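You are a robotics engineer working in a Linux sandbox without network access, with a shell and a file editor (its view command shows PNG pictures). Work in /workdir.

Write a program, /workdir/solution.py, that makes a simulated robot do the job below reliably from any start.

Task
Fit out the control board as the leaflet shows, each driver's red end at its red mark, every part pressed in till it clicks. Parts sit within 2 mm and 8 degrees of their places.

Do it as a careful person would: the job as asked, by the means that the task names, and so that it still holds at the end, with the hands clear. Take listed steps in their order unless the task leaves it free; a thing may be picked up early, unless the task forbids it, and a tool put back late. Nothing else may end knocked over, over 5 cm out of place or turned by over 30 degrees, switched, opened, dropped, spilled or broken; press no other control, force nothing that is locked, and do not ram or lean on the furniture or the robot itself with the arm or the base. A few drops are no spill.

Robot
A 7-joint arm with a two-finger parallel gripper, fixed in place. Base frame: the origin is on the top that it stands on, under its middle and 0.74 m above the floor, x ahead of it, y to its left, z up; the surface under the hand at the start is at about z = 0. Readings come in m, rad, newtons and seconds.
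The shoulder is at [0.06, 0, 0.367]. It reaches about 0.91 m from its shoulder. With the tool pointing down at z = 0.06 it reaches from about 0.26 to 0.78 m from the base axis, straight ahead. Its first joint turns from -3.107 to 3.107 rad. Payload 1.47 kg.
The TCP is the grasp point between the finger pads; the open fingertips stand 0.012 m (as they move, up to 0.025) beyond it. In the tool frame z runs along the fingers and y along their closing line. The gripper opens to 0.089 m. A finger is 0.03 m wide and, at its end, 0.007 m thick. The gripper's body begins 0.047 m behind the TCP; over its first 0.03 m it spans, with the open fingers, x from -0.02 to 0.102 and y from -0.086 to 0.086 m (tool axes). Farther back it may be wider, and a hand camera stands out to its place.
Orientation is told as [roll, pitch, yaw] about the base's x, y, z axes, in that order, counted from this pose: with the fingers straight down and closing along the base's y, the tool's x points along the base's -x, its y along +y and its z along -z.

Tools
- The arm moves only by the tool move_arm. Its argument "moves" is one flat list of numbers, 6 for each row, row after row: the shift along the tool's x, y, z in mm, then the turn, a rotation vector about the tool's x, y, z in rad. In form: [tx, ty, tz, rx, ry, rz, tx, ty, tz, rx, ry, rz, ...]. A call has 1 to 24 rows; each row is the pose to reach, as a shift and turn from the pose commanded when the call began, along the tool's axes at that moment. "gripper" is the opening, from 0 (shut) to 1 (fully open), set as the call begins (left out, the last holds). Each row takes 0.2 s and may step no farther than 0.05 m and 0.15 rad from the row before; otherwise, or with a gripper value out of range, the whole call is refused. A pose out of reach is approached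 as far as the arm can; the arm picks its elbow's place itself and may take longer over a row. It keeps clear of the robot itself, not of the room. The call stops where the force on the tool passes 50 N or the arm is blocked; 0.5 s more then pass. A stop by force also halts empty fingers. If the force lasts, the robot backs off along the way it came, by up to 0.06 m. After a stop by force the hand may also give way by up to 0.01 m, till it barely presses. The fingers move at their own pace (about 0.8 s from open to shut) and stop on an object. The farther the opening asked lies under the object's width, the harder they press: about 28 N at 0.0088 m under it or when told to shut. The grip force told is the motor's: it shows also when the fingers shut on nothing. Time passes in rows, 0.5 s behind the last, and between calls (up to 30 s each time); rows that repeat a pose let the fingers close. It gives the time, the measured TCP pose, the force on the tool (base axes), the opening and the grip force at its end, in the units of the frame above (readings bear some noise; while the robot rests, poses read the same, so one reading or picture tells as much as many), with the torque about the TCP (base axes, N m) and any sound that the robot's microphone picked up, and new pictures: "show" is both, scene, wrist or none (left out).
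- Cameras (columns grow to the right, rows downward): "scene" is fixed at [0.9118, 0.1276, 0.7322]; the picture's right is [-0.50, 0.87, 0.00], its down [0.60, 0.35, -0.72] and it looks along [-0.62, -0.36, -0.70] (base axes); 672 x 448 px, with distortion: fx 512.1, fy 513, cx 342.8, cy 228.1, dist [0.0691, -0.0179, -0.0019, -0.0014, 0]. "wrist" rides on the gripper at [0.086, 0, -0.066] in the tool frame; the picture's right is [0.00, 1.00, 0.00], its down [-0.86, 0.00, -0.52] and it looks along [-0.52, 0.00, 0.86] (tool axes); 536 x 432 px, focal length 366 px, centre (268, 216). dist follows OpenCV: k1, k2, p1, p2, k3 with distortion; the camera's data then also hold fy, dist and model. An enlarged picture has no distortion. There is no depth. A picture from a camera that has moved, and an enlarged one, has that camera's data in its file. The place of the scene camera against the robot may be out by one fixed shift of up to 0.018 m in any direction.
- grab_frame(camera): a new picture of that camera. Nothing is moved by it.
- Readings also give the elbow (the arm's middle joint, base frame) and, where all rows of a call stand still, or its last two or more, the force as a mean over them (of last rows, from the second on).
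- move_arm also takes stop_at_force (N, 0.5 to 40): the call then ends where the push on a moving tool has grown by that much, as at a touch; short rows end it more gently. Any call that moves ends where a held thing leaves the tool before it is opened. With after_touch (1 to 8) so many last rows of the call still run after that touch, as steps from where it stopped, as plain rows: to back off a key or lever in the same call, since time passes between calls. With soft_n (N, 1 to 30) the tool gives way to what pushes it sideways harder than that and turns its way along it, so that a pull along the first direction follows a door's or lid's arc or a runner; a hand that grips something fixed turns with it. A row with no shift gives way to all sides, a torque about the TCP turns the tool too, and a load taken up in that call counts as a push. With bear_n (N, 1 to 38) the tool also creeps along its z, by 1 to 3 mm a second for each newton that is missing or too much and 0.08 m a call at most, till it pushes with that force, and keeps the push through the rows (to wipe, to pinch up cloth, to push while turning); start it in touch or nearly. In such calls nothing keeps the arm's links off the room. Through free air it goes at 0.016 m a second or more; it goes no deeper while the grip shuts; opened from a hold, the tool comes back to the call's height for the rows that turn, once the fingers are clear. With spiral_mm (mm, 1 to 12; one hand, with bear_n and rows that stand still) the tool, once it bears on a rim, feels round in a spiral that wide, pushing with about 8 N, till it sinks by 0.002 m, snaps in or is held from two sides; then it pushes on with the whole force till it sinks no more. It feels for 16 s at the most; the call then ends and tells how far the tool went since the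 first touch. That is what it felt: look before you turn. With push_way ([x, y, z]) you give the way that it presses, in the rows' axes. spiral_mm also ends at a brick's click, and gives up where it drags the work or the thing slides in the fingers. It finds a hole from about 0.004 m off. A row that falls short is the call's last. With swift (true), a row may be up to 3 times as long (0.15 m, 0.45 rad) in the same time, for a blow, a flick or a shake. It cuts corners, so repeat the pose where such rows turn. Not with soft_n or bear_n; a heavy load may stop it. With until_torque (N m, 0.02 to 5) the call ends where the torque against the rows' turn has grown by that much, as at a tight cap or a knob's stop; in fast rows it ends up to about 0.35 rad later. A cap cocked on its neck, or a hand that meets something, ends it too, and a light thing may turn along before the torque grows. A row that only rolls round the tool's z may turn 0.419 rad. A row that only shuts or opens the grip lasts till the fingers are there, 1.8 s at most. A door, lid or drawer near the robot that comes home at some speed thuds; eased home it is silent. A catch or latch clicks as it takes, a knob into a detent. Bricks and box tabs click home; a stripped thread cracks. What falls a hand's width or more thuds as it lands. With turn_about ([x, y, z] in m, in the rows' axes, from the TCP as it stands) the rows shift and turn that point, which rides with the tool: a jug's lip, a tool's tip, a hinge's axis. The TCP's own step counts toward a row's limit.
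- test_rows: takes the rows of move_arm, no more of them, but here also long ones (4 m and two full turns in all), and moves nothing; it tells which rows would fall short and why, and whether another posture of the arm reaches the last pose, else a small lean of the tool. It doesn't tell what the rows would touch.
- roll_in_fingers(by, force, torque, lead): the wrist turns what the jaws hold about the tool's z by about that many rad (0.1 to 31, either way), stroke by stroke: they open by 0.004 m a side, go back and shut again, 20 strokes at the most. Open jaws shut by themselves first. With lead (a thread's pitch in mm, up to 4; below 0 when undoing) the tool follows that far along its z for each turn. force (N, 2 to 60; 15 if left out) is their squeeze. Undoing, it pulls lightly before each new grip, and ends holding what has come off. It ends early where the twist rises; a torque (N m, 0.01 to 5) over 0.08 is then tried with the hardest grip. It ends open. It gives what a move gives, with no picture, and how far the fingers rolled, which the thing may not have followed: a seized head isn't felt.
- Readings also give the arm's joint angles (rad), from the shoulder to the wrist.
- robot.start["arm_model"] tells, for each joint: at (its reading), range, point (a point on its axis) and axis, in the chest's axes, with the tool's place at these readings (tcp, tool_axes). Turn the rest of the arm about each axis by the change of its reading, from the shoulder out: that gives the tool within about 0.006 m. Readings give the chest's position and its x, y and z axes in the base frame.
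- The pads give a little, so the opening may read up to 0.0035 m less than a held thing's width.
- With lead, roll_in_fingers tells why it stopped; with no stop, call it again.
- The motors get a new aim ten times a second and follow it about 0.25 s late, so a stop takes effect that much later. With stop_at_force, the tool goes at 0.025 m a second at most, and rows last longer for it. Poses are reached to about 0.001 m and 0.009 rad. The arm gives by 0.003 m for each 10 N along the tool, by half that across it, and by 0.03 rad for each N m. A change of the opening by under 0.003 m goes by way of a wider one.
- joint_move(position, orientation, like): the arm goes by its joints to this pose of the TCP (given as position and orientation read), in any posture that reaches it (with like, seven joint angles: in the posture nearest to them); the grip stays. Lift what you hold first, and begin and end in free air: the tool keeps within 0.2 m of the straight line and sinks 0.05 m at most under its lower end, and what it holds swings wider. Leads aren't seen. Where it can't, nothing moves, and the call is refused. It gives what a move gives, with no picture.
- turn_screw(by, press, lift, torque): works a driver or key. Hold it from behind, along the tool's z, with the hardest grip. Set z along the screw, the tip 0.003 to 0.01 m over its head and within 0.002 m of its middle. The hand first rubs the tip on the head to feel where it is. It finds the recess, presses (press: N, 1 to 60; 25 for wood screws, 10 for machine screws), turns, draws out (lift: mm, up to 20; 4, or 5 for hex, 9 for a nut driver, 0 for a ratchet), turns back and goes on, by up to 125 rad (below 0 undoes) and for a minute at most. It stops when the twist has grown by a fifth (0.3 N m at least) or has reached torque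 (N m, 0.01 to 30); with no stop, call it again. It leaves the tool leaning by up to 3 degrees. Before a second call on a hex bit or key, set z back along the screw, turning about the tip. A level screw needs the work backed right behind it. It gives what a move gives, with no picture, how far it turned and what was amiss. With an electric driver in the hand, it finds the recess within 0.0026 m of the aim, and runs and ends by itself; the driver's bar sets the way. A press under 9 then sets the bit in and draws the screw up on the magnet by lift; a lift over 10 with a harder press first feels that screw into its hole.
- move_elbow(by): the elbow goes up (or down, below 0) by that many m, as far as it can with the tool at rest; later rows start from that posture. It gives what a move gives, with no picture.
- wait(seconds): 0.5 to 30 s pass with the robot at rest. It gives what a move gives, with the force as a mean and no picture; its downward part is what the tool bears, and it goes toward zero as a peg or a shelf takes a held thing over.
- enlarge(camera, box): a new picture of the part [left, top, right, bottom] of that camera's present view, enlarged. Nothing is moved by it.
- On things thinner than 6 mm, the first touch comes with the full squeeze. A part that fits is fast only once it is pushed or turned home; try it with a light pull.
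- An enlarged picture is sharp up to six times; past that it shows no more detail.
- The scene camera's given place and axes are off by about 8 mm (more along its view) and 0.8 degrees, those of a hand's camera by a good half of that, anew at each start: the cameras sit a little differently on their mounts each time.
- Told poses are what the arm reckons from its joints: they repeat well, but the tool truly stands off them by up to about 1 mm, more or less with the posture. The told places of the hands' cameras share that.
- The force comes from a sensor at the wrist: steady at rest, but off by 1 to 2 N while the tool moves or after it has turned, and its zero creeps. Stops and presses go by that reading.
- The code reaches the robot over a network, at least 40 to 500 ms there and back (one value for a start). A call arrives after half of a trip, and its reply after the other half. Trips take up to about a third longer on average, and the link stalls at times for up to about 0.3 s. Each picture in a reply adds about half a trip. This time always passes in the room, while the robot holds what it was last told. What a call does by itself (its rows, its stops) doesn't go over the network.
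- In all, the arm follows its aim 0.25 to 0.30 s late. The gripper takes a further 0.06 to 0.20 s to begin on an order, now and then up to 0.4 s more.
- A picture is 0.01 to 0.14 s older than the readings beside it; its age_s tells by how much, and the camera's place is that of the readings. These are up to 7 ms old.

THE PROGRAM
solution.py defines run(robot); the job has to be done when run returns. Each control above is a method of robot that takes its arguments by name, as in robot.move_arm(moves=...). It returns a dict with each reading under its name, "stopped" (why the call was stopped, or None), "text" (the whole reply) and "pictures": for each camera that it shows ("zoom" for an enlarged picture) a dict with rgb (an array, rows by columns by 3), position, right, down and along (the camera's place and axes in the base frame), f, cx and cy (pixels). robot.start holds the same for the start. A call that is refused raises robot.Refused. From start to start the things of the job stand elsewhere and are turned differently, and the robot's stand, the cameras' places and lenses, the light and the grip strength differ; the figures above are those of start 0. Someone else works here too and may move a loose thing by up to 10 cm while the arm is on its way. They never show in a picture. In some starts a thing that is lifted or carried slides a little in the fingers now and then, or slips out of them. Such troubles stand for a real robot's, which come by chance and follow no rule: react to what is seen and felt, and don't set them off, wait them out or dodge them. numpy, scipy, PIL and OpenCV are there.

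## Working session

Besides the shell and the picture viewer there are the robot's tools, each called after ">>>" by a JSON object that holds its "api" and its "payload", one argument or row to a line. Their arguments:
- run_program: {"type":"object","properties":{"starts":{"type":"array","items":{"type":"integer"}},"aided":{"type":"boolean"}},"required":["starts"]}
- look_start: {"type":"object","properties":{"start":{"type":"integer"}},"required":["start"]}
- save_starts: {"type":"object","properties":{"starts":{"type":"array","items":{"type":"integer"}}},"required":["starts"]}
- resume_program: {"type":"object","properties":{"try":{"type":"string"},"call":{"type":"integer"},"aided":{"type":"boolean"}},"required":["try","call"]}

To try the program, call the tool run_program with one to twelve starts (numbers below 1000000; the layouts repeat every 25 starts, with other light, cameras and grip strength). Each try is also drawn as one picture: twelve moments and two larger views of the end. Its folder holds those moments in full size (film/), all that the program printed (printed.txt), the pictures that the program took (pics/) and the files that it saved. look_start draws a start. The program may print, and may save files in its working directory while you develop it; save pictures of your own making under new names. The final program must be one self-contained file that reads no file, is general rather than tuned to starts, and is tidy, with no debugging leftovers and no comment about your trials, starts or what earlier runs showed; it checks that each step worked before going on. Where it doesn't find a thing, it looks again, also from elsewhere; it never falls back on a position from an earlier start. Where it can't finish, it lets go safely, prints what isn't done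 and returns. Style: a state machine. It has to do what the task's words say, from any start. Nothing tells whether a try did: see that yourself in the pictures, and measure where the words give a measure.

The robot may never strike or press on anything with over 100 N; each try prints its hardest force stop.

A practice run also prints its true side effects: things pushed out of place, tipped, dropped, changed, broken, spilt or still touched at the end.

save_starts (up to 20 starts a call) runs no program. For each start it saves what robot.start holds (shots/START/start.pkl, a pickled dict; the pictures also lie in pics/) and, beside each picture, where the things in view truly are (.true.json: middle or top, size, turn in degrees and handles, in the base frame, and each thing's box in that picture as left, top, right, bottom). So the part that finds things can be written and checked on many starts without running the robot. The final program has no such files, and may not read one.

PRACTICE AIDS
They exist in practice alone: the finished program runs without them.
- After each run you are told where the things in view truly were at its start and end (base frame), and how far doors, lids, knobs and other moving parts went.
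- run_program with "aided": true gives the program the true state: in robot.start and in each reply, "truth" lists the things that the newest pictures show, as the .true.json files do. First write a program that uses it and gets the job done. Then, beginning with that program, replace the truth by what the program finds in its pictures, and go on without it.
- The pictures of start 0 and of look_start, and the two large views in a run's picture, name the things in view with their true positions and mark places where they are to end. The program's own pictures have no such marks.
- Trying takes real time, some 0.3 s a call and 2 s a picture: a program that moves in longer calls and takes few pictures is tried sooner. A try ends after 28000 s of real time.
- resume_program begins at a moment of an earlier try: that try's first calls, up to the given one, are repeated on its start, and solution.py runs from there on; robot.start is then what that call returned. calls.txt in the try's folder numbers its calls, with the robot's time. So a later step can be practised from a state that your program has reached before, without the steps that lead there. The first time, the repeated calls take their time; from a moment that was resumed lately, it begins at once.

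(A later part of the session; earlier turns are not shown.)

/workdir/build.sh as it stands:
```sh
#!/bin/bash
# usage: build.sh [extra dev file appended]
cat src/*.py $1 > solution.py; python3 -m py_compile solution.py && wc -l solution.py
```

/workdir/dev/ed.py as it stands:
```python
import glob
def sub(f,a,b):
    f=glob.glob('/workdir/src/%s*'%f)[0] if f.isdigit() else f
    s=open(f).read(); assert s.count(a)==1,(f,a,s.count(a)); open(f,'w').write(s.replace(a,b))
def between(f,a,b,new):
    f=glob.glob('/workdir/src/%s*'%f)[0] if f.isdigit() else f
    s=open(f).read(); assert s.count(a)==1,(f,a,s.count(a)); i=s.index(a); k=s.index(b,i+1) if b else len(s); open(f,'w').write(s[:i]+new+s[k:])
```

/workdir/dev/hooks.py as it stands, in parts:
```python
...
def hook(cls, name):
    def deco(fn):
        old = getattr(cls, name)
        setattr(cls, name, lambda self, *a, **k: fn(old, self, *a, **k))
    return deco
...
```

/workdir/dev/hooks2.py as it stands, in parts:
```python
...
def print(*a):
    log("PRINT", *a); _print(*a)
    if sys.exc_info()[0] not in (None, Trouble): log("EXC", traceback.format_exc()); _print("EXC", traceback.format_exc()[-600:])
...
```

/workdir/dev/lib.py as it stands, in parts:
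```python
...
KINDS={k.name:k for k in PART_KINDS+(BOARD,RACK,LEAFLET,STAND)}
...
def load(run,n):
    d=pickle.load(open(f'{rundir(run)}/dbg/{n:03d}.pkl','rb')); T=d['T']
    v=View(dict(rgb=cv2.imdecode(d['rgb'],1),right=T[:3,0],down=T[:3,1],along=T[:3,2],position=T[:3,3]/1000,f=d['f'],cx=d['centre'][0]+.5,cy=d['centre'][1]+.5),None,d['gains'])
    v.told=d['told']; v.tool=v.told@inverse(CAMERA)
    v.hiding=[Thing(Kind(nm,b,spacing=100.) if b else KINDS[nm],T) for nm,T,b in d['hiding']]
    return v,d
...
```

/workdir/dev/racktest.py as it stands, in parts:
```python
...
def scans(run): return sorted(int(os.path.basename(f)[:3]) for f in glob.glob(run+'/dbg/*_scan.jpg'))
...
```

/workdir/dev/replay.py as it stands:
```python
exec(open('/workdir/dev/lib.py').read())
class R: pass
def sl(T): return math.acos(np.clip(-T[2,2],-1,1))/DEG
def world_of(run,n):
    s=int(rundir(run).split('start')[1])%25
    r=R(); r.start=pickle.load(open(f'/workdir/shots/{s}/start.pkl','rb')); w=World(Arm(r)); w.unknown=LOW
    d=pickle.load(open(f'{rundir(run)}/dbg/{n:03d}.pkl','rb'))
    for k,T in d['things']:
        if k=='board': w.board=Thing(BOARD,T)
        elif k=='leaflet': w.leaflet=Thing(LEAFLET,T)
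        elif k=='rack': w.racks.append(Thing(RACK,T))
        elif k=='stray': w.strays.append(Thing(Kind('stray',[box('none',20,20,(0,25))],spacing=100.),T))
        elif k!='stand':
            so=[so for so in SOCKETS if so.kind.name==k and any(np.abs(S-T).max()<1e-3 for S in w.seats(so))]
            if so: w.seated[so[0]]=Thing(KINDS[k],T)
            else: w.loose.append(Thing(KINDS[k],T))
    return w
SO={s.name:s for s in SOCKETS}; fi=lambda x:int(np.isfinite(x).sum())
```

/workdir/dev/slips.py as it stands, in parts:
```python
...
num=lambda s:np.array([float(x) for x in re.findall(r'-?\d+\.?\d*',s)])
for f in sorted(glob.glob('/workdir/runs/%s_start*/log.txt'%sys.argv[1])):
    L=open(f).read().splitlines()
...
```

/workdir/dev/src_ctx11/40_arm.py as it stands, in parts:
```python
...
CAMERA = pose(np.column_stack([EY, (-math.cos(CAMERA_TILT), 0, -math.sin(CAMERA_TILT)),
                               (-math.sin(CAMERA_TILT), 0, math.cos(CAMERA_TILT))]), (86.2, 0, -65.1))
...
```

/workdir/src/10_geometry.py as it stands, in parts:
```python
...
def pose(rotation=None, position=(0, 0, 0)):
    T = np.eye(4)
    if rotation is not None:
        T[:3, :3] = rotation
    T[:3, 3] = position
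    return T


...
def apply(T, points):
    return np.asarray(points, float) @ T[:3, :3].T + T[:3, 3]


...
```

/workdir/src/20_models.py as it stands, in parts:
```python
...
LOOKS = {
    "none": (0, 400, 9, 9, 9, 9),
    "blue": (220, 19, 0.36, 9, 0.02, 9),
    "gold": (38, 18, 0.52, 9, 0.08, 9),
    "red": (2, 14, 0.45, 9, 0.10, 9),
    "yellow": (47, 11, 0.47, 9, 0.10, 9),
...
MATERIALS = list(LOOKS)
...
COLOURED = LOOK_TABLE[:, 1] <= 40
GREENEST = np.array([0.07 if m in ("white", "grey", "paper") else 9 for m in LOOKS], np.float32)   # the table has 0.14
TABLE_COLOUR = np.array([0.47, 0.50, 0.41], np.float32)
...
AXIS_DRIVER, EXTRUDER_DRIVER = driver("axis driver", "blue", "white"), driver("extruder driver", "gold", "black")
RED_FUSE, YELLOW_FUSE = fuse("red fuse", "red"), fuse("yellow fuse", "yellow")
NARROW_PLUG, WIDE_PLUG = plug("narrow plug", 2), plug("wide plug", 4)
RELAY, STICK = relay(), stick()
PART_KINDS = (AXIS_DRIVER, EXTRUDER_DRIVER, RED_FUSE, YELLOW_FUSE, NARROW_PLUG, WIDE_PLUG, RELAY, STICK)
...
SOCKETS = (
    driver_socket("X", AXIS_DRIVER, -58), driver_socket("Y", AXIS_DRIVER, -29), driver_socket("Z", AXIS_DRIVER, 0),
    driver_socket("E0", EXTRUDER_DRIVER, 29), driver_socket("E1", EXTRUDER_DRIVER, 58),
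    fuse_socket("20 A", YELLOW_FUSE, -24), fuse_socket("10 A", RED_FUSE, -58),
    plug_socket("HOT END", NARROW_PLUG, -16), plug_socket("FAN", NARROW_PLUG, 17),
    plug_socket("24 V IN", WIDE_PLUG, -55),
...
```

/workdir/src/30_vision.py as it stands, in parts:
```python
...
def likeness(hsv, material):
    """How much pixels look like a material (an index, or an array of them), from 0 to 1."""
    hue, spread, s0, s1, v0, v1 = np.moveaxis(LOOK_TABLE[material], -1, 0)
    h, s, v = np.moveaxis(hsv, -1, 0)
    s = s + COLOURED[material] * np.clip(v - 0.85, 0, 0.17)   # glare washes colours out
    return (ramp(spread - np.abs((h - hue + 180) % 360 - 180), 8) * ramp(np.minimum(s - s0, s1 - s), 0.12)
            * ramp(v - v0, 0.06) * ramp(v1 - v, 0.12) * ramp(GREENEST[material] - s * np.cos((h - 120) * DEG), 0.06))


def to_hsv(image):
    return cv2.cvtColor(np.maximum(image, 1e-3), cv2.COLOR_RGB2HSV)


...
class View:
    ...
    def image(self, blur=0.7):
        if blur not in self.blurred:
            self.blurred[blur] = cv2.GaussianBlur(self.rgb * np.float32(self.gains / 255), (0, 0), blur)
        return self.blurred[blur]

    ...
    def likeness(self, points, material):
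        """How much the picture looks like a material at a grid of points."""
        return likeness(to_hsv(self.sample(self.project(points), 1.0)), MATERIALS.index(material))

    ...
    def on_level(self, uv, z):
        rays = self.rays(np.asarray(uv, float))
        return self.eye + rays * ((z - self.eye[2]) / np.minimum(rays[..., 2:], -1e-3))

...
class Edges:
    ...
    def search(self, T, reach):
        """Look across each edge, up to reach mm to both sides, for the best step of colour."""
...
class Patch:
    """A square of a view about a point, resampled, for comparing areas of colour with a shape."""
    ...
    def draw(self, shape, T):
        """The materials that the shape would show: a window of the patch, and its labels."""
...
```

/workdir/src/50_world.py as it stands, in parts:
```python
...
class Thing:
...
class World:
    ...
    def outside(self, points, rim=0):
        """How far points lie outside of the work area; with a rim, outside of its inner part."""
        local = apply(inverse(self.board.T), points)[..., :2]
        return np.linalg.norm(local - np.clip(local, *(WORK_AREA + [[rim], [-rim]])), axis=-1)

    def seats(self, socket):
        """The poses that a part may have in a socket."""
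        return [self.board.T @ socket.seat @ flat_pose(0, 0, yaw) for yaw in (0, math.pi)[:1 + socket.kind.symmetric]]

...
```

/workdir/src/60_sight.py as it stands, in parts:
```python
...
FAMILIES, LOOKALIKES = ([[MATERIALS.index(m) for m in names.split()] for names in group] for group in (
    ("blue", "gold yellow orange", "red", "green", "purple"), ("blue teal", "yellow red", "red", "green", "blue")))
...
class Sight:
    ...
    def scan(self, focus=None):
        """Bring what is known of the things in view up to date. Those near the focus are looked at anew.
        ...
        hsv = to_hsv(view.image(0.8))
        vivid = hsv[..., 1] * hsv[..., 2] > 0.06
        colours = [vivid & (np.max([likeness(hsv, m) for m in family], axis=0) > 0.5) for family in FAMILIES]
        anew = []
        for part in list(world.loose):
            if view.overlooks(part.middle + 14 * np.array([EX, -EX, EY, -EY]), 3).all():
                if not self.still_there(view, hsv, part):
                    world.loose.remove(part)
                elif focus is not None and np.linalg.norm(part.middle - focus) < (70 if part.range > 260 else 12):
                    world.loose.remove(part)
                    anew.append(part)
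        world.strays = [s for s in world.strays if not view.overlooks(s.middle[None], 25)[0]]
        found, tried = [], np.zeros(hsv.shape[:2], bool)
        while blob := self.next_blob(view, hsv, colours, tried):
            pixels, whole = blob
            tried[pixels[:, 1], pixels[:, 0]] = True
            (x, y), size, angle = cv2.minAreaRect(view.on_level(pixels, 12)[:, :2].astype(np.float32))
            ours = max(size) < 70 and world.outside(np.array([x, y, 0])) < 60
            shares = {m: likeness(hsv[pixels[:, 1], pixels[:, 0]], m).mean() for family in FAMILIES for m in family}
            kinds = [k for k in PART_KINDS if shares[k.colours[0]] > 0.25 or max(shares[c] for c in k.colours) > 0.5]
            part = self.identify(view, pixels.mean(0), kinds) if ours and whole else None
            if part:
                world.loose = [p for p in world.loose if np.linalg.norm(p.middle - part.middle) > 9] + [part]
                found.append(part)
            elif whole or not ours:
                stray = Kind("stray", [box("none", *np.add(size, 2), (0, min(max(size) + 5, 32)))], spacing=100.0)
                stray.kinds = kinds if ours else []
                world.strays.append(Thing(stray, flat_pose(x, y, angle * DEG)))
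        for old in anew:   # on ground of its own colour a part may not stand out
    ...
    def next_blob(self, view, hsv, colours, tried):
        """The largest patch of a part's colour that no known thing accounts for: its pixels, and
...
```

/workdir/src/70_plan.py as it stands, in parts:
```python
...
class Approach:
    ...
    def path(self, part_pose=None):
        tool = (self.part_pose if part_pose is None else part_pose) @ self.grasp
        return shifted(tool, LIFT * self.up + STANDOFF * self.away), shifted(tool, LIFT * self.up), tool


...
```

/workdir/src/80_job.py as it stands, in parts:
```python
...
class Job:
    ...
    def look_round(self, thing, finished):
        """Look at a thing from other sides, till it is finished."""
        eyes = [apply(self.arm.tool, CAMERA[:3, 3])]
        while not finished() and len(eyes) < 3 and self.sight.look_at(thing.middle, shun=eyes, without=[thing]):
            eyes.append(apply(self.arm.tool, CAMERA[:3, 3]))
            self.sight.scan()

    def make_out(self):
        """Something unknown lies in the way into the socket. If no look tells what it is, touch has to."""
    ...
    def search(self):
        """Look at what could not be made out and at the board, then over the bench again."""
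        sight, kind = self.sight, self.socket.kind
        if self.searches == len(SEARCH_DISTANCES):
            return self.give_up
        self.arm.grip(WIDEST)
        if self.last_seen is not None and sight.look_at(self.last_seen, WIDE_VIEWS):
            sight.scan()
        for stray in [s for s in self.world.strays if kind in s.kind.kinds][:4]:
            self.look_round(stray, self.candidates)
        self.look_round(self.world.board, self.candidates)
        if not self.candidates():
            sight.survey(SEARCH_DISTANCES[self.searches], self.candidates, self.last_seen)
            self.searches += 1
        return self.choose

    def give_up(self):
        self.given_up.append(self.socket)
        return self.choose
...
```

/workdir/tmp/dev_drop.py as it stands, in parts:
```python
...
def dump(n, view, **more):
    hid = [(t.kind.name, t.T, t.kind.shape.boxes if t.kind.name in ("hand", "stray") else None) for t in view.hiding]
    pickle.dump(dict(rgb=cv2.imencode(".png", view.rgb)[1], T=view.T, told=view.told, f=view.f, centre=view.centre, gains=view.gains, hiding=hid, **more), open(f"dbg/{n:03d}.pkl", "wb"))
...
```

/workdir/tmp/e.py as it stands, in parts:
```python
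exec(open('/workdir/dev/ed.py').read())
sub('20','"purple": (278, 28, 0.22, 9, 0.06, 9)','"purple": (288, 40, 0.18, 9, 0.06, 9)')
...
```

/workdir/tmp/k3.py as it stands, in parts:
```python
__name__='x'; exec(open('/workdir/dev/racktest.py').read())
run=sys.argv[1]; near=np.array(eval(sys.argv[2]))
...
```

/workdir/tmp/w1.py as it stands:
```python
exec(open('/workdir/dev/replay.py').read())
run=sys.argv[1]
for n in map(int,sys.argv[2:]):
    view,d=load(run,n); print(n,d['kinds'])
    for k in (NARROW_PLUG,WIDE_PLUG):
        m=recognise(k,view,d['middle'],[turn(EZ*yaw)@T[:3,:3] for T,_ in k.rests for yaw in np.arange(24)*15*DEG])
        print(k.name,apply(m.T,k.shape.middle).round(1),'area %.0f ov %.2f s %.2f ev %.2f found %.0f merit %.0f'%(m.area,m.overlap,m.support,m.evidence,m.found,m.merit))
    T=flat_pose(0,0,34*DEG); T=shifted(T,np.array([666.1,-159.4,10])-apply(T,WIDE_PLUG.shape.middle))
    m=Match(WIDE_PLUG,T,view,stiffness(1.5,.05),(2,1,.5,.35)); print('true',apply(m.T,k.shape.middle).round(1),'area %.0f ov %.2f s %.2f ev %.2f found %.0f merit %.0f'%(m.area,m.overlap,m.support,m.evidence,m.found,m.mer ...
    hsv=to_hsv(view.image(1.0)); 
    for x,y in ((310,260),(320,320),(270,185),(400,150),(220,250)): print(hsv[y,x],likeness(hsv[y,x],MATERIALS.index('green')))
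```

```bash
cd /workdir; export OMP_NUM_THREADS=1 OPENBLAS_NUM_THREADS=1; cat > tmp/w2.py <<'E'
exec(open('/workdir/dev/replay.py').read())
import re
fam=sys.argv[1]; G=MATERIALS.index(fam); ins=[]; outs=[]; per=[]
for log in sorted(glob.glob('/workdir/runs/03[123]_start*/log.txt')+glob.glob('/workdir/runs/02[679]_start*/log.txt')):
    run=os.path.basename(os.path.dirname(log))
    for l in open(log):
        m=re.search(r'#(\d+) id (?!STRAY)(.*?) mid .* q (\S+) s (\S+) ',l)
        if not m or KINDS[m[2]].colours[0]!=G or float(m[4])<0.75: continue
        view,d=load(run,int(m[1])); k=KINDS[d['kind']]; T=d['pose']
        P=Patch(view,apply(T,k.shape.middle),28,0.5); w,lab=P.draw(k.shape,T); L=np.zeros(P.uv.shape[:2],int); L[w]=lab
        a=cv2.erode(np.uint8(L==G),np.ones((3,3),np.uint8))>0; b=cv2.dilate(np.uint8(L>0),np.ones((5,5),np.uint8))==0
        b&=np.isinf(P.hidden)&P.usable
        if (a&P.usable).sum()<50: continue
        ins.append(P.hsv[a&P.usable]); outs.append(P.hsv[b][::5]); per.append((likeness(ins[-1],G).mean(),run,m[1]))
pickle.dump((ins,outs,per),open(f'/workdir/tmp/hsv_{fam}.pkl','wb'))
print(len(per),[(round(float(a),2),b,c) for a,b,c in sorted(per)[:12]])
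I,O=np.concatenate(ins),np.concatenate(outs); h0,sp=LOOKS[fam][:2]
for v0 in np.arange(0.1,1.2,0.1):
    i=I[(I[:,2]>=v0)&(I[:,2]<v0+.1)]; o=O[(O[:,2]>=v0)&(O[:,2]<v0+.1)]; oo=o[np.abs((o[:,0]-h0+180)%360-180)<sp]
    if len(i)>50: print('v %.1f'%v0,len(i),'s in',np.percentile(i[:,1],[0.5,2,10,50]).round(2),'hue',np.percentile(i[:,0],[1,50,99]).round(),'| out',len(o),len(oo),'s',np.percentile(oo[:,1],[50,90,99]).round(2) if len(oo)>10 else '')
E
python3 tmp/w2.py green
```

```text
366 [(0.68, '027_start32', '143'), (0.69, '031_start61', '177'), (0.74, '031_start56', '15'), (0.77, '033_start82', '128'), (0.77, '032_start86', '160'), (0.78, '029_start54', '139'), (0.78, '033_start81', '146'), (0.79, '031_start61', '257'), (0.8, '032_start78', '120'), (0.8, '026_start36', '195'), (0.81, '031_start56', '138'), (0.81, '032_start79', '132')]
v 0.1 4116 s in [0.42 0.44 0.5  0.56] hue [ 91. 108. 118.] | out 4166 143 s [0.31 0.61 0.64]
v 0.2 34124 s in [0.4  0.43 0.48 0.54] hue [102. 112. 119.] | out 70292 500 s [0.33 0.59 0.6 ]
v 0.3 69040 s in [0.36 0.4  0.46 0.51] hue [103. 113. 121.] | out 134955 1695 s [0.18 0.21 0.54]
v 0.4 53574 s in [0.36 0.4  0.45 0.5 ] hue [105. 115. 123.] | out 112791 8241 s [0.18 0.2  0.21]
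v 0.5 50596 s in [0.39 0.42 0.46 0.49] hue [110. 118. 123.] | out 264636 19467 s [0.17 0.19 0.2 ]
v 0.6 84434 s in [0.36 0.39 0.43 0.48] hue [113. 119. 123.] | out 150675 12813 s [0.16 0.18 0.19]
v 0.7 72966 s in [0.32 0.34 0.39 0.48] hue [116. 119. 122.] | out 17439 8113 s [0.12 0.13 0.17]
v 0.8 10527 s in [0.31 0.31 0.34 0.44] hue [118. 120. 127.] | out 5393 5130 s [0.12 0.13 0.14]
v 0.9 2586 s in [0.3  0.31 0.31 0.46] hue [117. 125. 127.] | out 530 331 s [0.12 0.13 0.13]
v 1.0 759 s in [0.38 0.39 0.42 0.46] hue [124. 125. 128.] | out 0 0 s 
```

```bash
cd /workdir; export OMP_NUM_THREADS=1 OPENBLAS_NUM_THREADS=1; (for f in blue gold red; do echo == $f; python3 tmp/w2.py $f; done > tmp/t1.txt & for f in yellow orange purple; do echo == $f; python3 tmp/w2.py $f; done > tmp/t2.txt; wait); cat tmp/t1.txt tmp/t2.txt | grep -v "^v 0.[1234]" | cut -c1-140
```

```text
== blue
355 [(0.57, '026_start30', '25'), (0.76, '027_start34', '9'), (0.81, '026_start37', '12'), (0.86, '033_start83', '34'), (0.86, '026_start45'
v 0.5 40537 s in [0.23 0.35 0.55 0.76] hue [216. 219. 240.] | out 206365 59 s [0.7  0.79 0.8 ]
v 0.6 23269 s in [0.25 0.39 0.63 0.76] hue [216. 219. 228.] | out 244721 42 s [0.72 0.74 0.75]
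v 0.7 9725 s in [0.3  0.47 0.67 0.76] hue [215. 219. 230.] | out 63176 50 s [0.69 0.74 0.75]
v 0.8 4250 s in [0.29 0.44 0.63 0.75] hue [211. 219. 233.] | out 12583 197 s [0.68 0.69 0.69]
v 0.9 2584 s in [0.32 0.42 0.61 0.75] hue [211. 219. 223.] | out 1982 20 s [0.65 0.7  0.71]
v 1.0 1451 s in [0.29 0.38 0.57 0.71] hue [208. 218. 222.] | out 0 0 s 
v 1.1 1385 s in [0.25 0.33 0.49 0.7 ] hue [203. 217. 222.] | out 0 0 s 
== gold
244 [(0.27, '029_start41', '59'), (0.38, '031_start66', '4'), (0.76, '027_start32', '6'), (0.77, '029_start62', '55'), (0.78, '029_start41',
v 0.5 28052 s in [0.54 0.63 0.74 0.84] hue [21. 36. 45.] | out 169232 1085 s [0.25 0.28 0.35]
v 0.6 18900 s in [0.51 0.61 0.73 0.81] hue [22. 38. 45.] | out 174293 1989 s [0.05 0.06 0.2 ]
v 0.7 17595 s in [0.47 0.58 0.72 0.79] hue [31. 40. 46.] | out 36681 623 s [0.06 0.07 0.78]
v 0.8 12563 s in [0.42 0.5  0.7  0.79] hue [36. 40. 56.] | out 5581 82 s [0.06 0.18 0.78]
v 0.9 6327 s in [0.33 0.54 0.68 0.77] hue [38. 41. 50.] | out 1218 69 s [0.79 0.87 0.87]
v 1.0 1405 s in [0.25 0.3  0.53 0.76] hue [39. 41. 57.] | out 34 29 s [0.86 0.87 0.87]
v 1.1 1009 s in [0.18 0.25 0.29 0.53] hue [40. 46. 61.] | out 21 21 s [0.13 0.14 0.14]
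== red
185 [(0.72, '027_start32', '123'), (0.85, '027_start27', '11'), (0.88, '033_start82', '12'), (0.91, '027_start27', '96'), (0.92, '031_start6
v 0.5 14861 s in [0.26 0.44 0.69 0.78] hue [ 4.  6. 30.] | out 181338 0 s 
v 0.6 11338 s in [0.24 0.5  0.72 0.78] hue [ 4.  6. 18.] | out 78032 0 s 
v 0.7 36372 s in [0.36 0.57 0.74 0.8 ] hue [4. 5. 8.] | out 21338 0 s 
v 0.8 51744 s in [0.39 0.52 0.71 0.79] hue [3. 5. 6.] | out 3632 0 s 
v 0.9 10419 s in [0.18 0.44 0.65 0.78] hue [ 3.  5. 14.] | out 274 0 s 
v 1.0 4888 s in [0.17 0.31 0.36 0.76] hue [ 2.  4. 10.] | out 0 0 s 
v 1.1 1943 s in [0.14 0.26 0.74 0.78] hue [ 3.  5. 17.] | out 0 0 s 
== yellow
168 [(0.98, '031_start46', '155'), (0.98, '032_start78', '5'), (0.98, '026_start28', '5'), (1.0, '027_start39', '107'), (1.0, '027_start39',
v 0.5 3245 s in [0.6  0.66 0.72 0.8 ] hue [43. 46. 48.] | out 172795 1641 s [0.08 0.11 0.15]
v 0.6 5092 s in [0.66 0.7  0.75 0.83] hue [43. 46. 48.] | out 80860 4665 s [0.06 0.08 0.1 ]
v 0.7 7397 s in [0.65 0.71 0.77 0.83] hue [44. 46. 49.] | out 19976 1811 s [0.06 0.07 0.08]
v 0.8 31299 s in [0.64 0.74 0.79 0.84] hue [45. 47. 49.] | out 1920 1 s 
v 0.9 50137 s in [0.6  0.72 0.81 0.84] hue [45. 47. 50.] | out 7 7 s 
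v 1.0 23631 s in [0.53 0.61 0.76 0.83] hue [44. 47. 49.] | out 0 0 s 
v 1.1 7428 s in [0.42 0.45 0.5  0.82] hue [44. 47. 51.] | out 0 0 s 
== orange
108 [(0.94, '027_start39', '271'), (0.97, '033_start89', '16'), (0.98, '026_start30', '83'), (0.98, '029_start62', '132'), (0.98, '031_start
v 0.5 26336 s in [0.52 0.56 0.67 0.79] hue [21. 24. 27.] | out 88446 1 s 
v 0.6 24703 s in [0.48 0.59 0.69 0.8 ] hue [21. 24. 26.] | out 28139 2 s 
v 0.7 18997 s in [0.54 0.62 0.72 0.8 ] hue [21. 25. 27.] | out 6821 0 s 
v 0.8 27228 s in [0.61 0.66 0.72 0.8 ] hue [22. 25. 29.] | out 1761 0 s 
v 0.9 49007 s in [0.62 0.67 0.75 0.82] hue [22. 25. 27.] | out 74 0 s 
v 1.0 16443 s in [0.54 0.63 0.78 0.83] hue [21. 25. 27.] | out 11 0 s 
v 1.1 5590 s in [0.51 0.59 0.72 0.83] hue [22. 25. 28.] | out 0 0 s 
== purple
109 [(0.8, '026_start37', '26'), (0.84, '029_start49', '351'), (0.85, '031_start74', '234'), (0.86, '033_start89', '319'), (0.88, '027_start
v 0.5 57121 s in [0.06 0.14 0.38 0.47] hue [268. 274. 298.] | out 53663 54 s [0.01 0.02 0.03]
v 0.6 27937 s in [0.05 0.16 0.37 0.47] hue [264. 273. 280.] | out 64565 118 s [0.01 0.02 0.03]
v 0.7 5762 s in [0.05 0.22 0.29 0.46] hue [264. 272. 277.] | out 20311 22 s [0.01 0.01 0.02]
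v 0.8 1199 s in [0.2  0.22 0.25 0.33] hue [262. 272. 277.] | out 2058 0 s 
v 0.9 338 s in [0.2  0.21 0.23 0.27] hue [265. 270. 277.] | out 97 0 s 
v 1.0 55 s in [0.21 0.21 0.22 0.24] hue [264. 276. 280.] | out 0 0 s 
```

```bash
cd /workdir; export OMP_NUM_THREADS=1 OPENBLAS_NUM_THREADS=1; python3 - <<'E'
exec(open('/workdir/dev/ed.py').read())
sub('20','''GREENEST =''','''GLARE = np.array([0.4 if m == "green" else 0.85 for m in LOOKS], np.float32)   # from this brightness on, colours fade
GREENEST =''')
sub('30','''    s = s + COLOURED[material] * np.clip(v - 0.85, 0, 0.17)   # glare washes colours out
''','''    s = s + COLOURED[material] * np.clip(0.17 * (v - GLARE[material]) / (1.02 - GLARE[material]), 0, 0.17)
''')
sub('50','''    def seats(self, socket):''','''    def wanted(self):
        """The kinds of part that the board still lacks."""
        return list(dict.fromkeys(socket.kind for socket in SOCKETS if socket not in self.seated))

    def seats(self, socket):''')
sub('60','''            kinds = [k for k in PART_KINDS if shares[k.colours[0]] > 0.25 or max(shares[c] for c in k.colours) > 0.5]
''','''            kinds = [k for k in world.wanted() if shares[k.colours[0]] > 0.25 or max(map(shares.get, k.colours)) > 0.5]
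''')
sub('60','(70 if part.range > 260 else 12)','(70 if part.range > 260 else 14)')
sub('80','''        """Look at a thing from other sides, till it is finished."""''','''        """Look anew at a thing, from other sides, till it is finished."""''')
sub('80','''            eyes.append(apply(self.arm.tool, CAMERA[:3, 3]))
            self.sight.scan()

    def make_out''','''            eyes.append(apply(self.arm.tool, CAMERA[:3, 3]))
            self.sight.scan(thing.middle)

    def make_out''')
sub('80','''        """Look at what could not be made out and at the board, then over the bench again."""''','''        """Look at what could not be made out and at the board, then over the bench again, and last at the other
        parts, as the missing one may have been mistaken for one of them."""''')
sub('80','''            self.searches += 1
        return self.choose
''','''            self.searches += 1
        for part in sorted(self.world.loose, key=lambda p: p.support):
            self.look_round(part, self.candidates)
        return self.choose
''')
E
grep -n "PART_KINDS" src/*.py; ./build.sh;  python3 tmp/w1.py 033_start85 144; cat dev/lib.py | head -24 | cut -c1-200
```

```text
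src/20_models.py:127:PART_KINDS = (AXIS_DRIVER, EXTRUDER_DRIVER, RED_FUSE, YELLOW_FUSE, NARROW_PLUG, WIDE_PLUG, RELAY, STICK)
2409 solution.py
144 ['narrow plug', 'wide plug']
narrow plug [ 670.4 -157.     8.8] area 256 ov 0.84 s 0.72 ev 0.63 found 100 merit 364
wide plug [ 666.2 -159.9    8.8] area 338 ov 0.90 s 0.90 ev 0.82 found 182 merit 477
true [ 666.2 -159.8    8.9] area 351 ov 0.90 s 0.90 ev 0.82 found 182 merit 490
[118.36   0.33   0.68] 1.0
[117.79   0.31   0.7 ] 0.9240501
[115.97   0.51   0.31] 1.0
[81.32  0.17  0.5 ] 0.0
[101.35   0.36   0.36] 0.6417376
import glob,pickle,time,sys,os,json
for _f in sorted(glob.glob('/workdir/src/*.py')): exec(compile(open(_f).read(),_f,'exec'))
np.set_printoptions(precision=2,suppress=True,linewidth=170)
KINDS={k.name:k for k in PART_KINDS+(BOARD,RACK,LEAFLET,STAND)}
def rundir(r): return glob.glob('/workdir/runs/'+(r if '_' in str(r) else '%03d*'%int(r)))[0]
def load(run,n):
    d=pickle.load(open(f'{rundir(run)}/dbg/{n:03d}.pkl','rb')); T=d['T']
    v=View(dict(rgb=cv2.imdecode(d['rgb'],1),right=T[:3,0],down=T[:3,1],along=T[:3,2],position=T[:3,3]/1000,f=d['f'],cx=d['centre'][0]+.5,cy=d['centre'][1]+.5),None,d['gains'])
    v.told=d['told']; v.tool=v.told@inverse(CAMERA)
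    v.hiding=[Thing(Kind(nm,b,spacing=100.) if b else KINDS[nm],T) for nm,T,b in d['hiding']]
    return v,d
def draw(view,items,k=1,C=0,text=''):
    im=np.ascontiguousarray((255*np.clip(view.rgb*(view.gains/255),0,1)**.75).astype('u1'))
    if k!=1: im=cv2.resize(im,None,fx=k,fy=k,interpolation=cv2.INTER_CUBIC)
    for shape,T in items:
        e=Edges(shape,T,view,5000)
        for p in (view.project(apply(T,e.points))+.5)*k-.5: cv2.circle(im,tuple(int(round(v*16)) for v in p),10,(255,0,255),-1,cv2.LINE_AA,4)
    out=np.zeros((432*k,536*k,3),'u1'); im=im[:432*k,:536*k]; out[:im.shape[0],:im.shape[1]]=im
    if C: out=out[(216-C//2)*k:(216+C//2)*k,(268-C//2)*k:(268+C//2)*k].copy()
    cv2.putText(out,text,(3,14),0,0.5,(255,255,0),1); return out
def sheet(ims,cols,name='tmp/a.png',sc=1):
    ims=list(ims)
    while len(ims)%cols: ims.append(0*ims[0])
    im=np.vstack([np.hstack(ims[i:i+cols]) for i in range(0,len(ims),cols)])[:,:,::-1]
```

```bash
cd /workdir; export OMP_NUM_THREADS=1 OPENBLAS_NUM_THREADS=1; python3 - <<'E'
exec(open('/workdir/dev/ed.py').read())
sub('20','''PART_KINDS = (AXIS_DRIVER, EXTRUDER_DRIVER, RED_FUSE, YELLOW_FUSE, NARROW_PLUG, WIDE_PLUG, RELAY, STICK)
''','')
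p='dev/lib.py'; s=open(p).read()
s=s.replace("KINDS={k.name","PART_KINDS=(AXIS_DRIVER, EXTRUDER_DRIVER, RED_FUSE, YELLOW_FUSE, NARROW_PLUG, WIDE_PLUG, RELAY, STICK)\nKINDS={k.name",1); open(p,'w').write(s)
E
grep -n PART_KINDS dev/hooks*.py; cat > tmp/w3.py <<'E'
__name__='x'; exec(open('/workdir/dev/racktest.py').read())
G=MATERIALS.index('green'); tot={0.85:0,0.4:0}; ims=[]
for rd in sorted(glob.glob('/workdir/runs/%s_start*'%sys.argv[1])):
    run=os.path.basename(rd)
    for n in scans(rd):
        view,d=load(run,n); w=world_of(run,n); S=Sight.__new__(Sight); S.world=w; hsv=to_hsv(view.image(0.8)); vivid=hsv[...,1]*hsv[...,2]>0.06; res={}
        for g in tot:
            GLARE[G]=g; colours=[vivid&(likeness(hsv,G)>0.5)&(G in f) for f in FAMILIES]; tried=np.zeros(hsv.shape[:2],bool); res[g]=[]
            while blob:=S.next_blob(view,hsv,colours,tried):
                px,whole=blob; tried[px[:,1],px[:,0]]=True; p=view.on_level(px.mean(0),12)
                if w.outside(p)<60: res[g].append((p.round(),len(px),bool(whole)))
            tot[g]+=len(res[g])
        if len(res[.4])!=len(res[.85]): print(run,n,res,flush=True)
print(tot)
E
(python3 tmp/w3.py "03[13]" > tmp/t1.txt 2>&1 & python3 tmp/w3.py "0[23][2679]" > tmp/t2.txt 2>&1; wait); cat tmp/t1.txt tmp/t2.txt | cut -c1-220
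```

```text
{0.85: 39, 0.4: 39}
027_start39 94 {0.85: [(array([320., 616.,  12.]), 2842, True)], 0.4: []}
{0.85: 100, 0.4: 99}
```

```bash
cd /workdir; export OMP_NUM_THREADS=1 OPENBLAS_NUM_THREADS=1; cat > dev/hooks_phantom.py <<'E'

SOCKETS = (SOCKETS[9], SOCKETS[7], SOCKETS[8])
@hook(Job, "survey")
def _(old, self):
    r = old(self); w = self.world
    for p in [p for p in w.loose if p.kind is WIDE_PLUG]:
        w.loose.remove(p)
        for x in (-5.08, 5.08):
            q = Thing(NARROW_PLUG, p.T @ pose(position=(x, 0, 0))); q.support, q.range = 0.8, 170; w.loose.append(q)
        log("PHANTOM", p.middle)
    return r
@hook(Job, "choose")
def _(old, self):
    return None if self.world.seated else old(self)
E
./build.sh "dev/hooks.py dev/hooks2.py dev/hooks_phantom.py"; cd /tmp; python3 -c "
import sys; sys.path.insert(0,'/workdir'); import solution; print('ok')"; rm -f /tmp/log.txt; cd /workdir; grep -n -B3 -A22 "== FEEL" runs/033_start88/log.txt | cut -c1-170
```

```text
2563 solution.py
ok
282-  667 == PRESS 20 A t443 
283-  669    PRESS 4 at [-1.01 0.97 6.89 | 0.4 0.2 0.2] w 19.3
284-  671    PRESS 7 at [-0.63 1.22 5.98 | 0.3 0.3 0.1] w 19.3
285:  671 == FEEL 20 A t448 
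286-  673   grip #117 q 0.62 s 0.87  change [0.13 0.00 -0.13 | -0.1 0.1 0.0] w 19.3 OFF [-0.36 -0.27 4.54 | 0.0 0.2 -0.1]
287-  674    boardfit [ 523.19 -141.19   -1.61] yaw -44.83 tilt [-0.06  3.95] s 0.77
288-  674    boardfit [ 523.12 -141.25   -1.56] yaw -44.84 tilt [-0.23  1.15] s 0.84
289-  675   #118 board here [-0.25 0.32 -0.74 | 0.1 0.0 -0.0]
290-  677    LAG [0.95 -0.69 0.00 | -0.2 -0.2 0.1]
291-  677 == ALIGN 20 A t452 
292-  678    boardfit [ 523.36 -141.33   -1.28] yaw -44.82 tilt [0.08 2.21] s 0.77
293-  678    boardfit [ 523.3  -141.35   -1.22] yaw -44.85 tilt [0.23 0.14] s 0.84
294-  678   #119 board here [-0.05 0.24 -0.41 | 0.1 0.1 -0.0]
295-  679   grip #120 q 0.66 s 0.88  change [-0.13 -0.00 0.12 | 0.1 -0.2 -0.0] w 19.3 OFF [-0.04 -0.22 7.31 | 0.2 -0.0 -0.2]
296-  679 == PRESS 20 A t452 
297-  682    PRESS 4 at [0.26 1.29 6.84 | 0.3 -0.1 -0.1] w 19.3
298-  684    PRESS 7 at [-0.09 1.31 5.62 | 0.2 -0.1 -0.1] w 19.3
299-  687    PRESS 11 at [-0.02 1.35 3.97 | 0.4 -0.1 -0.1] w 19.3
300-  690    ! t464 [ 509.6 -121.6   49.8] F [-2.4  0.  14.1] heard: snap
301-  690    PRESS 15 at [-0.06 1.44 0.70 | 0.6 0.0 -0.1] w 19.3
302-  692    PRESS 9.0 at [-0.06 1.35 0.77 | 0.4 0.0 -0.1] w 19.3
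303-  692 CLICK 20 A cam 90 [0.06 -1.35 0.77 | -0.4 -0.0 -0.1] pokes 1
304-  692 == RELEASE 20 A t465 
305-  695   refit #121 q 0.81 s 0.91 [0.02 0.10 -0.45 | 0.0 0.4 -0.1]
306-  697    boardfit [ 523.3  -141.55   -1.1 ] yaw -44.84 tilt [0.68 0.83] s 0.81
307-  697    boardfit [ 523.29 -141.55   -1.12] yaw -44.83 tilt [0.44 0.46] s 0.85
```

>>> {"api": "run_program", "payload": {
  "starts": [85,8]
}}

```text
start 85: the program ran to its end; ended at 253 s after 120 calls; force stops 0; side effects: none; picture: runs/034_start85/film.png
truly, at the start (base frame, m): axis driver middle [0.231, 0.004, 0.02], turned -68.0 degrees; extruder driver middle [0.251, -0.044, 0.02], turned 112.0 degrees; axis driver middle [0.484, 0.08, 0.012], turned 177.0 degrees; extruder driver middle [0.49, 0.179, 0.012], turned -130.0 degrees; axis driver middle [0.457, 0.143, 0.012], turned 56.0 degrees; firmware stick middle [0.443, 0.037, 0.027], turned -45.0 degrees; narrow terminal plug middle [0.755, -0.348, 0.01], turned -124.0 degrees; wide terminal plug middle [0.666, -0.159, 0.01], turned 34.0 degrees; narrow terminal plug middle [0.431, -0.394, 0.01], turned 33.0 degrees; blade fuse middle [0.397, -0.161, 0.002], turned 133.0 degrees; bed relay middle [0.558, -0.056, 0.015], turned 116.0 degrees; blade fuse middle [0.644, -0.115, 0.002], turned 137.0 degrees; module rack middle [0.668, -0.343, 0.008], turned -45.0 degrees; module rack middle [0.251, -0.044, 0.008], turned -68.0 degrees; module rack middle [0.739, -0.258, 0.008], turned -45.0 degrees
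truly, at the end (base frame, m): axis driver middle [0.231, 0.004, 0.02], turned -68.0 degrees; extruder driver middle [0.251, -0.044, 0.02], turned 112.0 degrees; axis driver middle [0.484, 0.08, 0.012], turned 177.0 degrees; extruder driver middle [0.49, 0.179, 0.012], turned -130.0 degrees; axis driver middle [0.457, 0.143, 0.012], turned 56.0 degrees; firmware stick middle [0.443, 0.037, 0.027], turned -45.0 degrees; narrow terminal plug middle [0.755, -0.348, 0.01], turned -124.0 degrees; wide terminal plug middle [0.459, -0.128, 0.024], turned -45.0 degrees; narrow terminal plug middle [0.431, -0.394, 0.01], turned 33.0 degrees; blade fuse middle [0.397, -0.161, 0.002], turned 133.0 degrees; bed relay middle [0.558, -0.056, 0.015], turned 116.0 degrees; blade fuse middle [0.644, -0.115, 0.002], turned 137.0 degrees; module rack middle [0.407, 0.074, 0.008], turned -45.0 degrees; module rack middle [0.251, -0.044, 0.008], turned -68.0 degrees; control board leaflet middle [0.752, -0.015, 0.133], turned -36.0 degrees; module rack middle [0.668, -0.343, 0.008], turned -45.0 degrees
Trouble: the part is no longer between the fingers.

start 8: the program ran to its end; ended at 195 s after 109 calls; force stops 0; side effects: none; picture: runs/034_start8/film.png
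truly, at the start (base frame, m): axis driver middle [0.401, 0.492, 0.012], turned -105.0 degrees; extruder driver middle [0.314, 0.452, 0.012], turned 104.0 degrees; axis driver middle [0.323, 0.416, 0.012], turned 63.0 degrees; extruder driver middle [0.357, 0.465, 0.012], turned 89.0 degrees; axis driver middle [0.415, 0.368, 0.02], turned -90.0 degrees; firmware stick middle [0.415, 0.316, 0.027], turned -90.0 degrees; narrow terminal plug middle [0.433, 0.083, 0.01], turned 104.0 degrees; wide terminal plug middle [0.204, -0.134, 0.01], turned 57.0 degrees; blade fuse middle [0.431, -0.03, 0.002], turned -38.0 degrees; bed relay middle [0.433, 0.201, 0.012], turned 103.0 degrees; blade fuse middle [0.419, 0.246, 0.002], turned -24.0 degrees; module rack middle [0.415, 0.368, 0.008], turned -90.0 degrees; module rack middle [0.23, 0.475, 0.008], turned -90.0 degrees; control board leaflet middle [0.565, 0.259, 0.133], turned -91.0 degrees; output pulley middle [0.25, 0.665, 0.007], turned -90.0 degrees
truly, at the end (base frame, m): axis driver middle [0.401, 0.492, 0.012], turned -105.0 degrees; extruder driver middle [0.314, 0.452, 0.012], turned 104.0 degrees; axis driver middle [0.323, 0.416, 0.012], turned 63.0 degrees; extruder driver middle [0.357, 0.465, 0.012], turned 89.0 degrees; axis driver middle [0.415, 0.368, 0.02], turned -90.0 degrees; firmware stick middle [0.415, 0.316, 0.027], turned -90.0 degrees; narrow terminal plug middle [0.433, 0.083, 0.01], turned 104.0 degrees; wide terminal plug middle [0.234, 0.285, 0.024], turned -90.0 degrees; bed relay middle [0.433, 0.201, 0.012], turned 103.0 degrees; blade fuse middle [0.419, 0.246, 0.002], turned -24.0 degrees; module rack middle [0.23, 0.475, 0.008], turned -90.0 degrees; module rack middle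 [0.415, 0.368, 0.008], turned -90.0 degrees; module rack middle [0.23, -0.015, 0.008], turned -90.0 degrees; control board leaflet middle [0.565, 0.259, 0.133], turned -91.0 degrees
```

```bash
cd /workdir; for s in 85 8; do sed -n '/PHANTOM/,$p' runs/034_start$s/log.txt | grep "PHANTOM\|==\| id .*plug\|scan:" | cut -c1-120 | grep -v "scan:" | head -20; echo; done
```

```text
  133 PHANTOM [ 666.   -160.3     9.98]
  133 == SEARCH 24 V IN t90 
  213   #28 id wide plug mid [ 665.9 -161.2    9.6] yaw 35 tilt 0 q 0.86 s 0.80 (free 0.90 0.87 low -1.4) rest d 180 2.6
  213 == INSPECT 24 V IN t149 MB 214/259
  219   #30 id wide plug mid [ 666.4 -160.6    9.7] yaw 34 tilt 0 q 0.90 s 0.86 (free 0.92 0.90 low -1.2) rest d 180 2.3
  220 == REACH 24 V IN t155 
  233 == RECOVER 24 V IN t171 
  237 == INSPECT 24 V IN t175 MB 216/259
  244   #34 id wide plug mid [ 739.6 -169.1    9.7] yaw 38 tilt 0 q 0.80 s 0.75 (free 0.83 0.81 low -1.3) rest d 209 3.0
  244 == INSPECT 24 V IN t178 MB 226/259
  251   #36 id wide plug mid [ 739.7 -169.1    9.8] yaw 38 tilt 0 q 0.91 s 0.93 (free 0.92 0.95 low -0.8) rest d 179 2.1
  251 == REACH 24 V IN t184 
  276 == BRING 24 V IN t208 
  303 == ALIGN 24 V IN t226 
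  306 == PRESS 24 V IN t226 
  335 == RELEASE 24 V IN t247 

  118 PHANTOM [ 205.47 -133.82    9.95]
  118 == SEARCH 24 V IN t78 
  203   #29 id wide plug mid [ 204.5 -135.6    9.7] yaw 57 tilt 0 q 0.89 s 0.84 (free 0.92 0.89 low -1.6) rest d 238 2.3
  203 == INSPECT 24 V IN t138 MB 221/252
  209   #31 id wide plug mid [ 205.2 -134.6    9.2] yaw 57 tilt 0 q 0.88 s 0.81 (free 0.91 0.86 low -1.6) rest d 177 2.8
  210 == REACH 24 V IN t142 
  226 == BRING 24 V IN t158 
  228 == REPLAN 24 V IN t158 
  228 == BRING 24 V IN t158 
  252 == ALIGN 24 V IN t172 
  255 == PRESS 24 V IN t172 
  277 == RELEASE 24 V IN t190 
```

```bash
cd /workdir; ./build.sh "dev/hooks.py dev/hooks2.py"; cd /tmp; python3 -c "
import sys; sys.path.insert(0,'/workdir'); import solution; print('ok', len(solution.SOCKETS))"; rm -f /tmp/log.txt; cd /workdir; rm -rf runs/00* runs/01*
```

```text
2549 solution.py
ok 12
```

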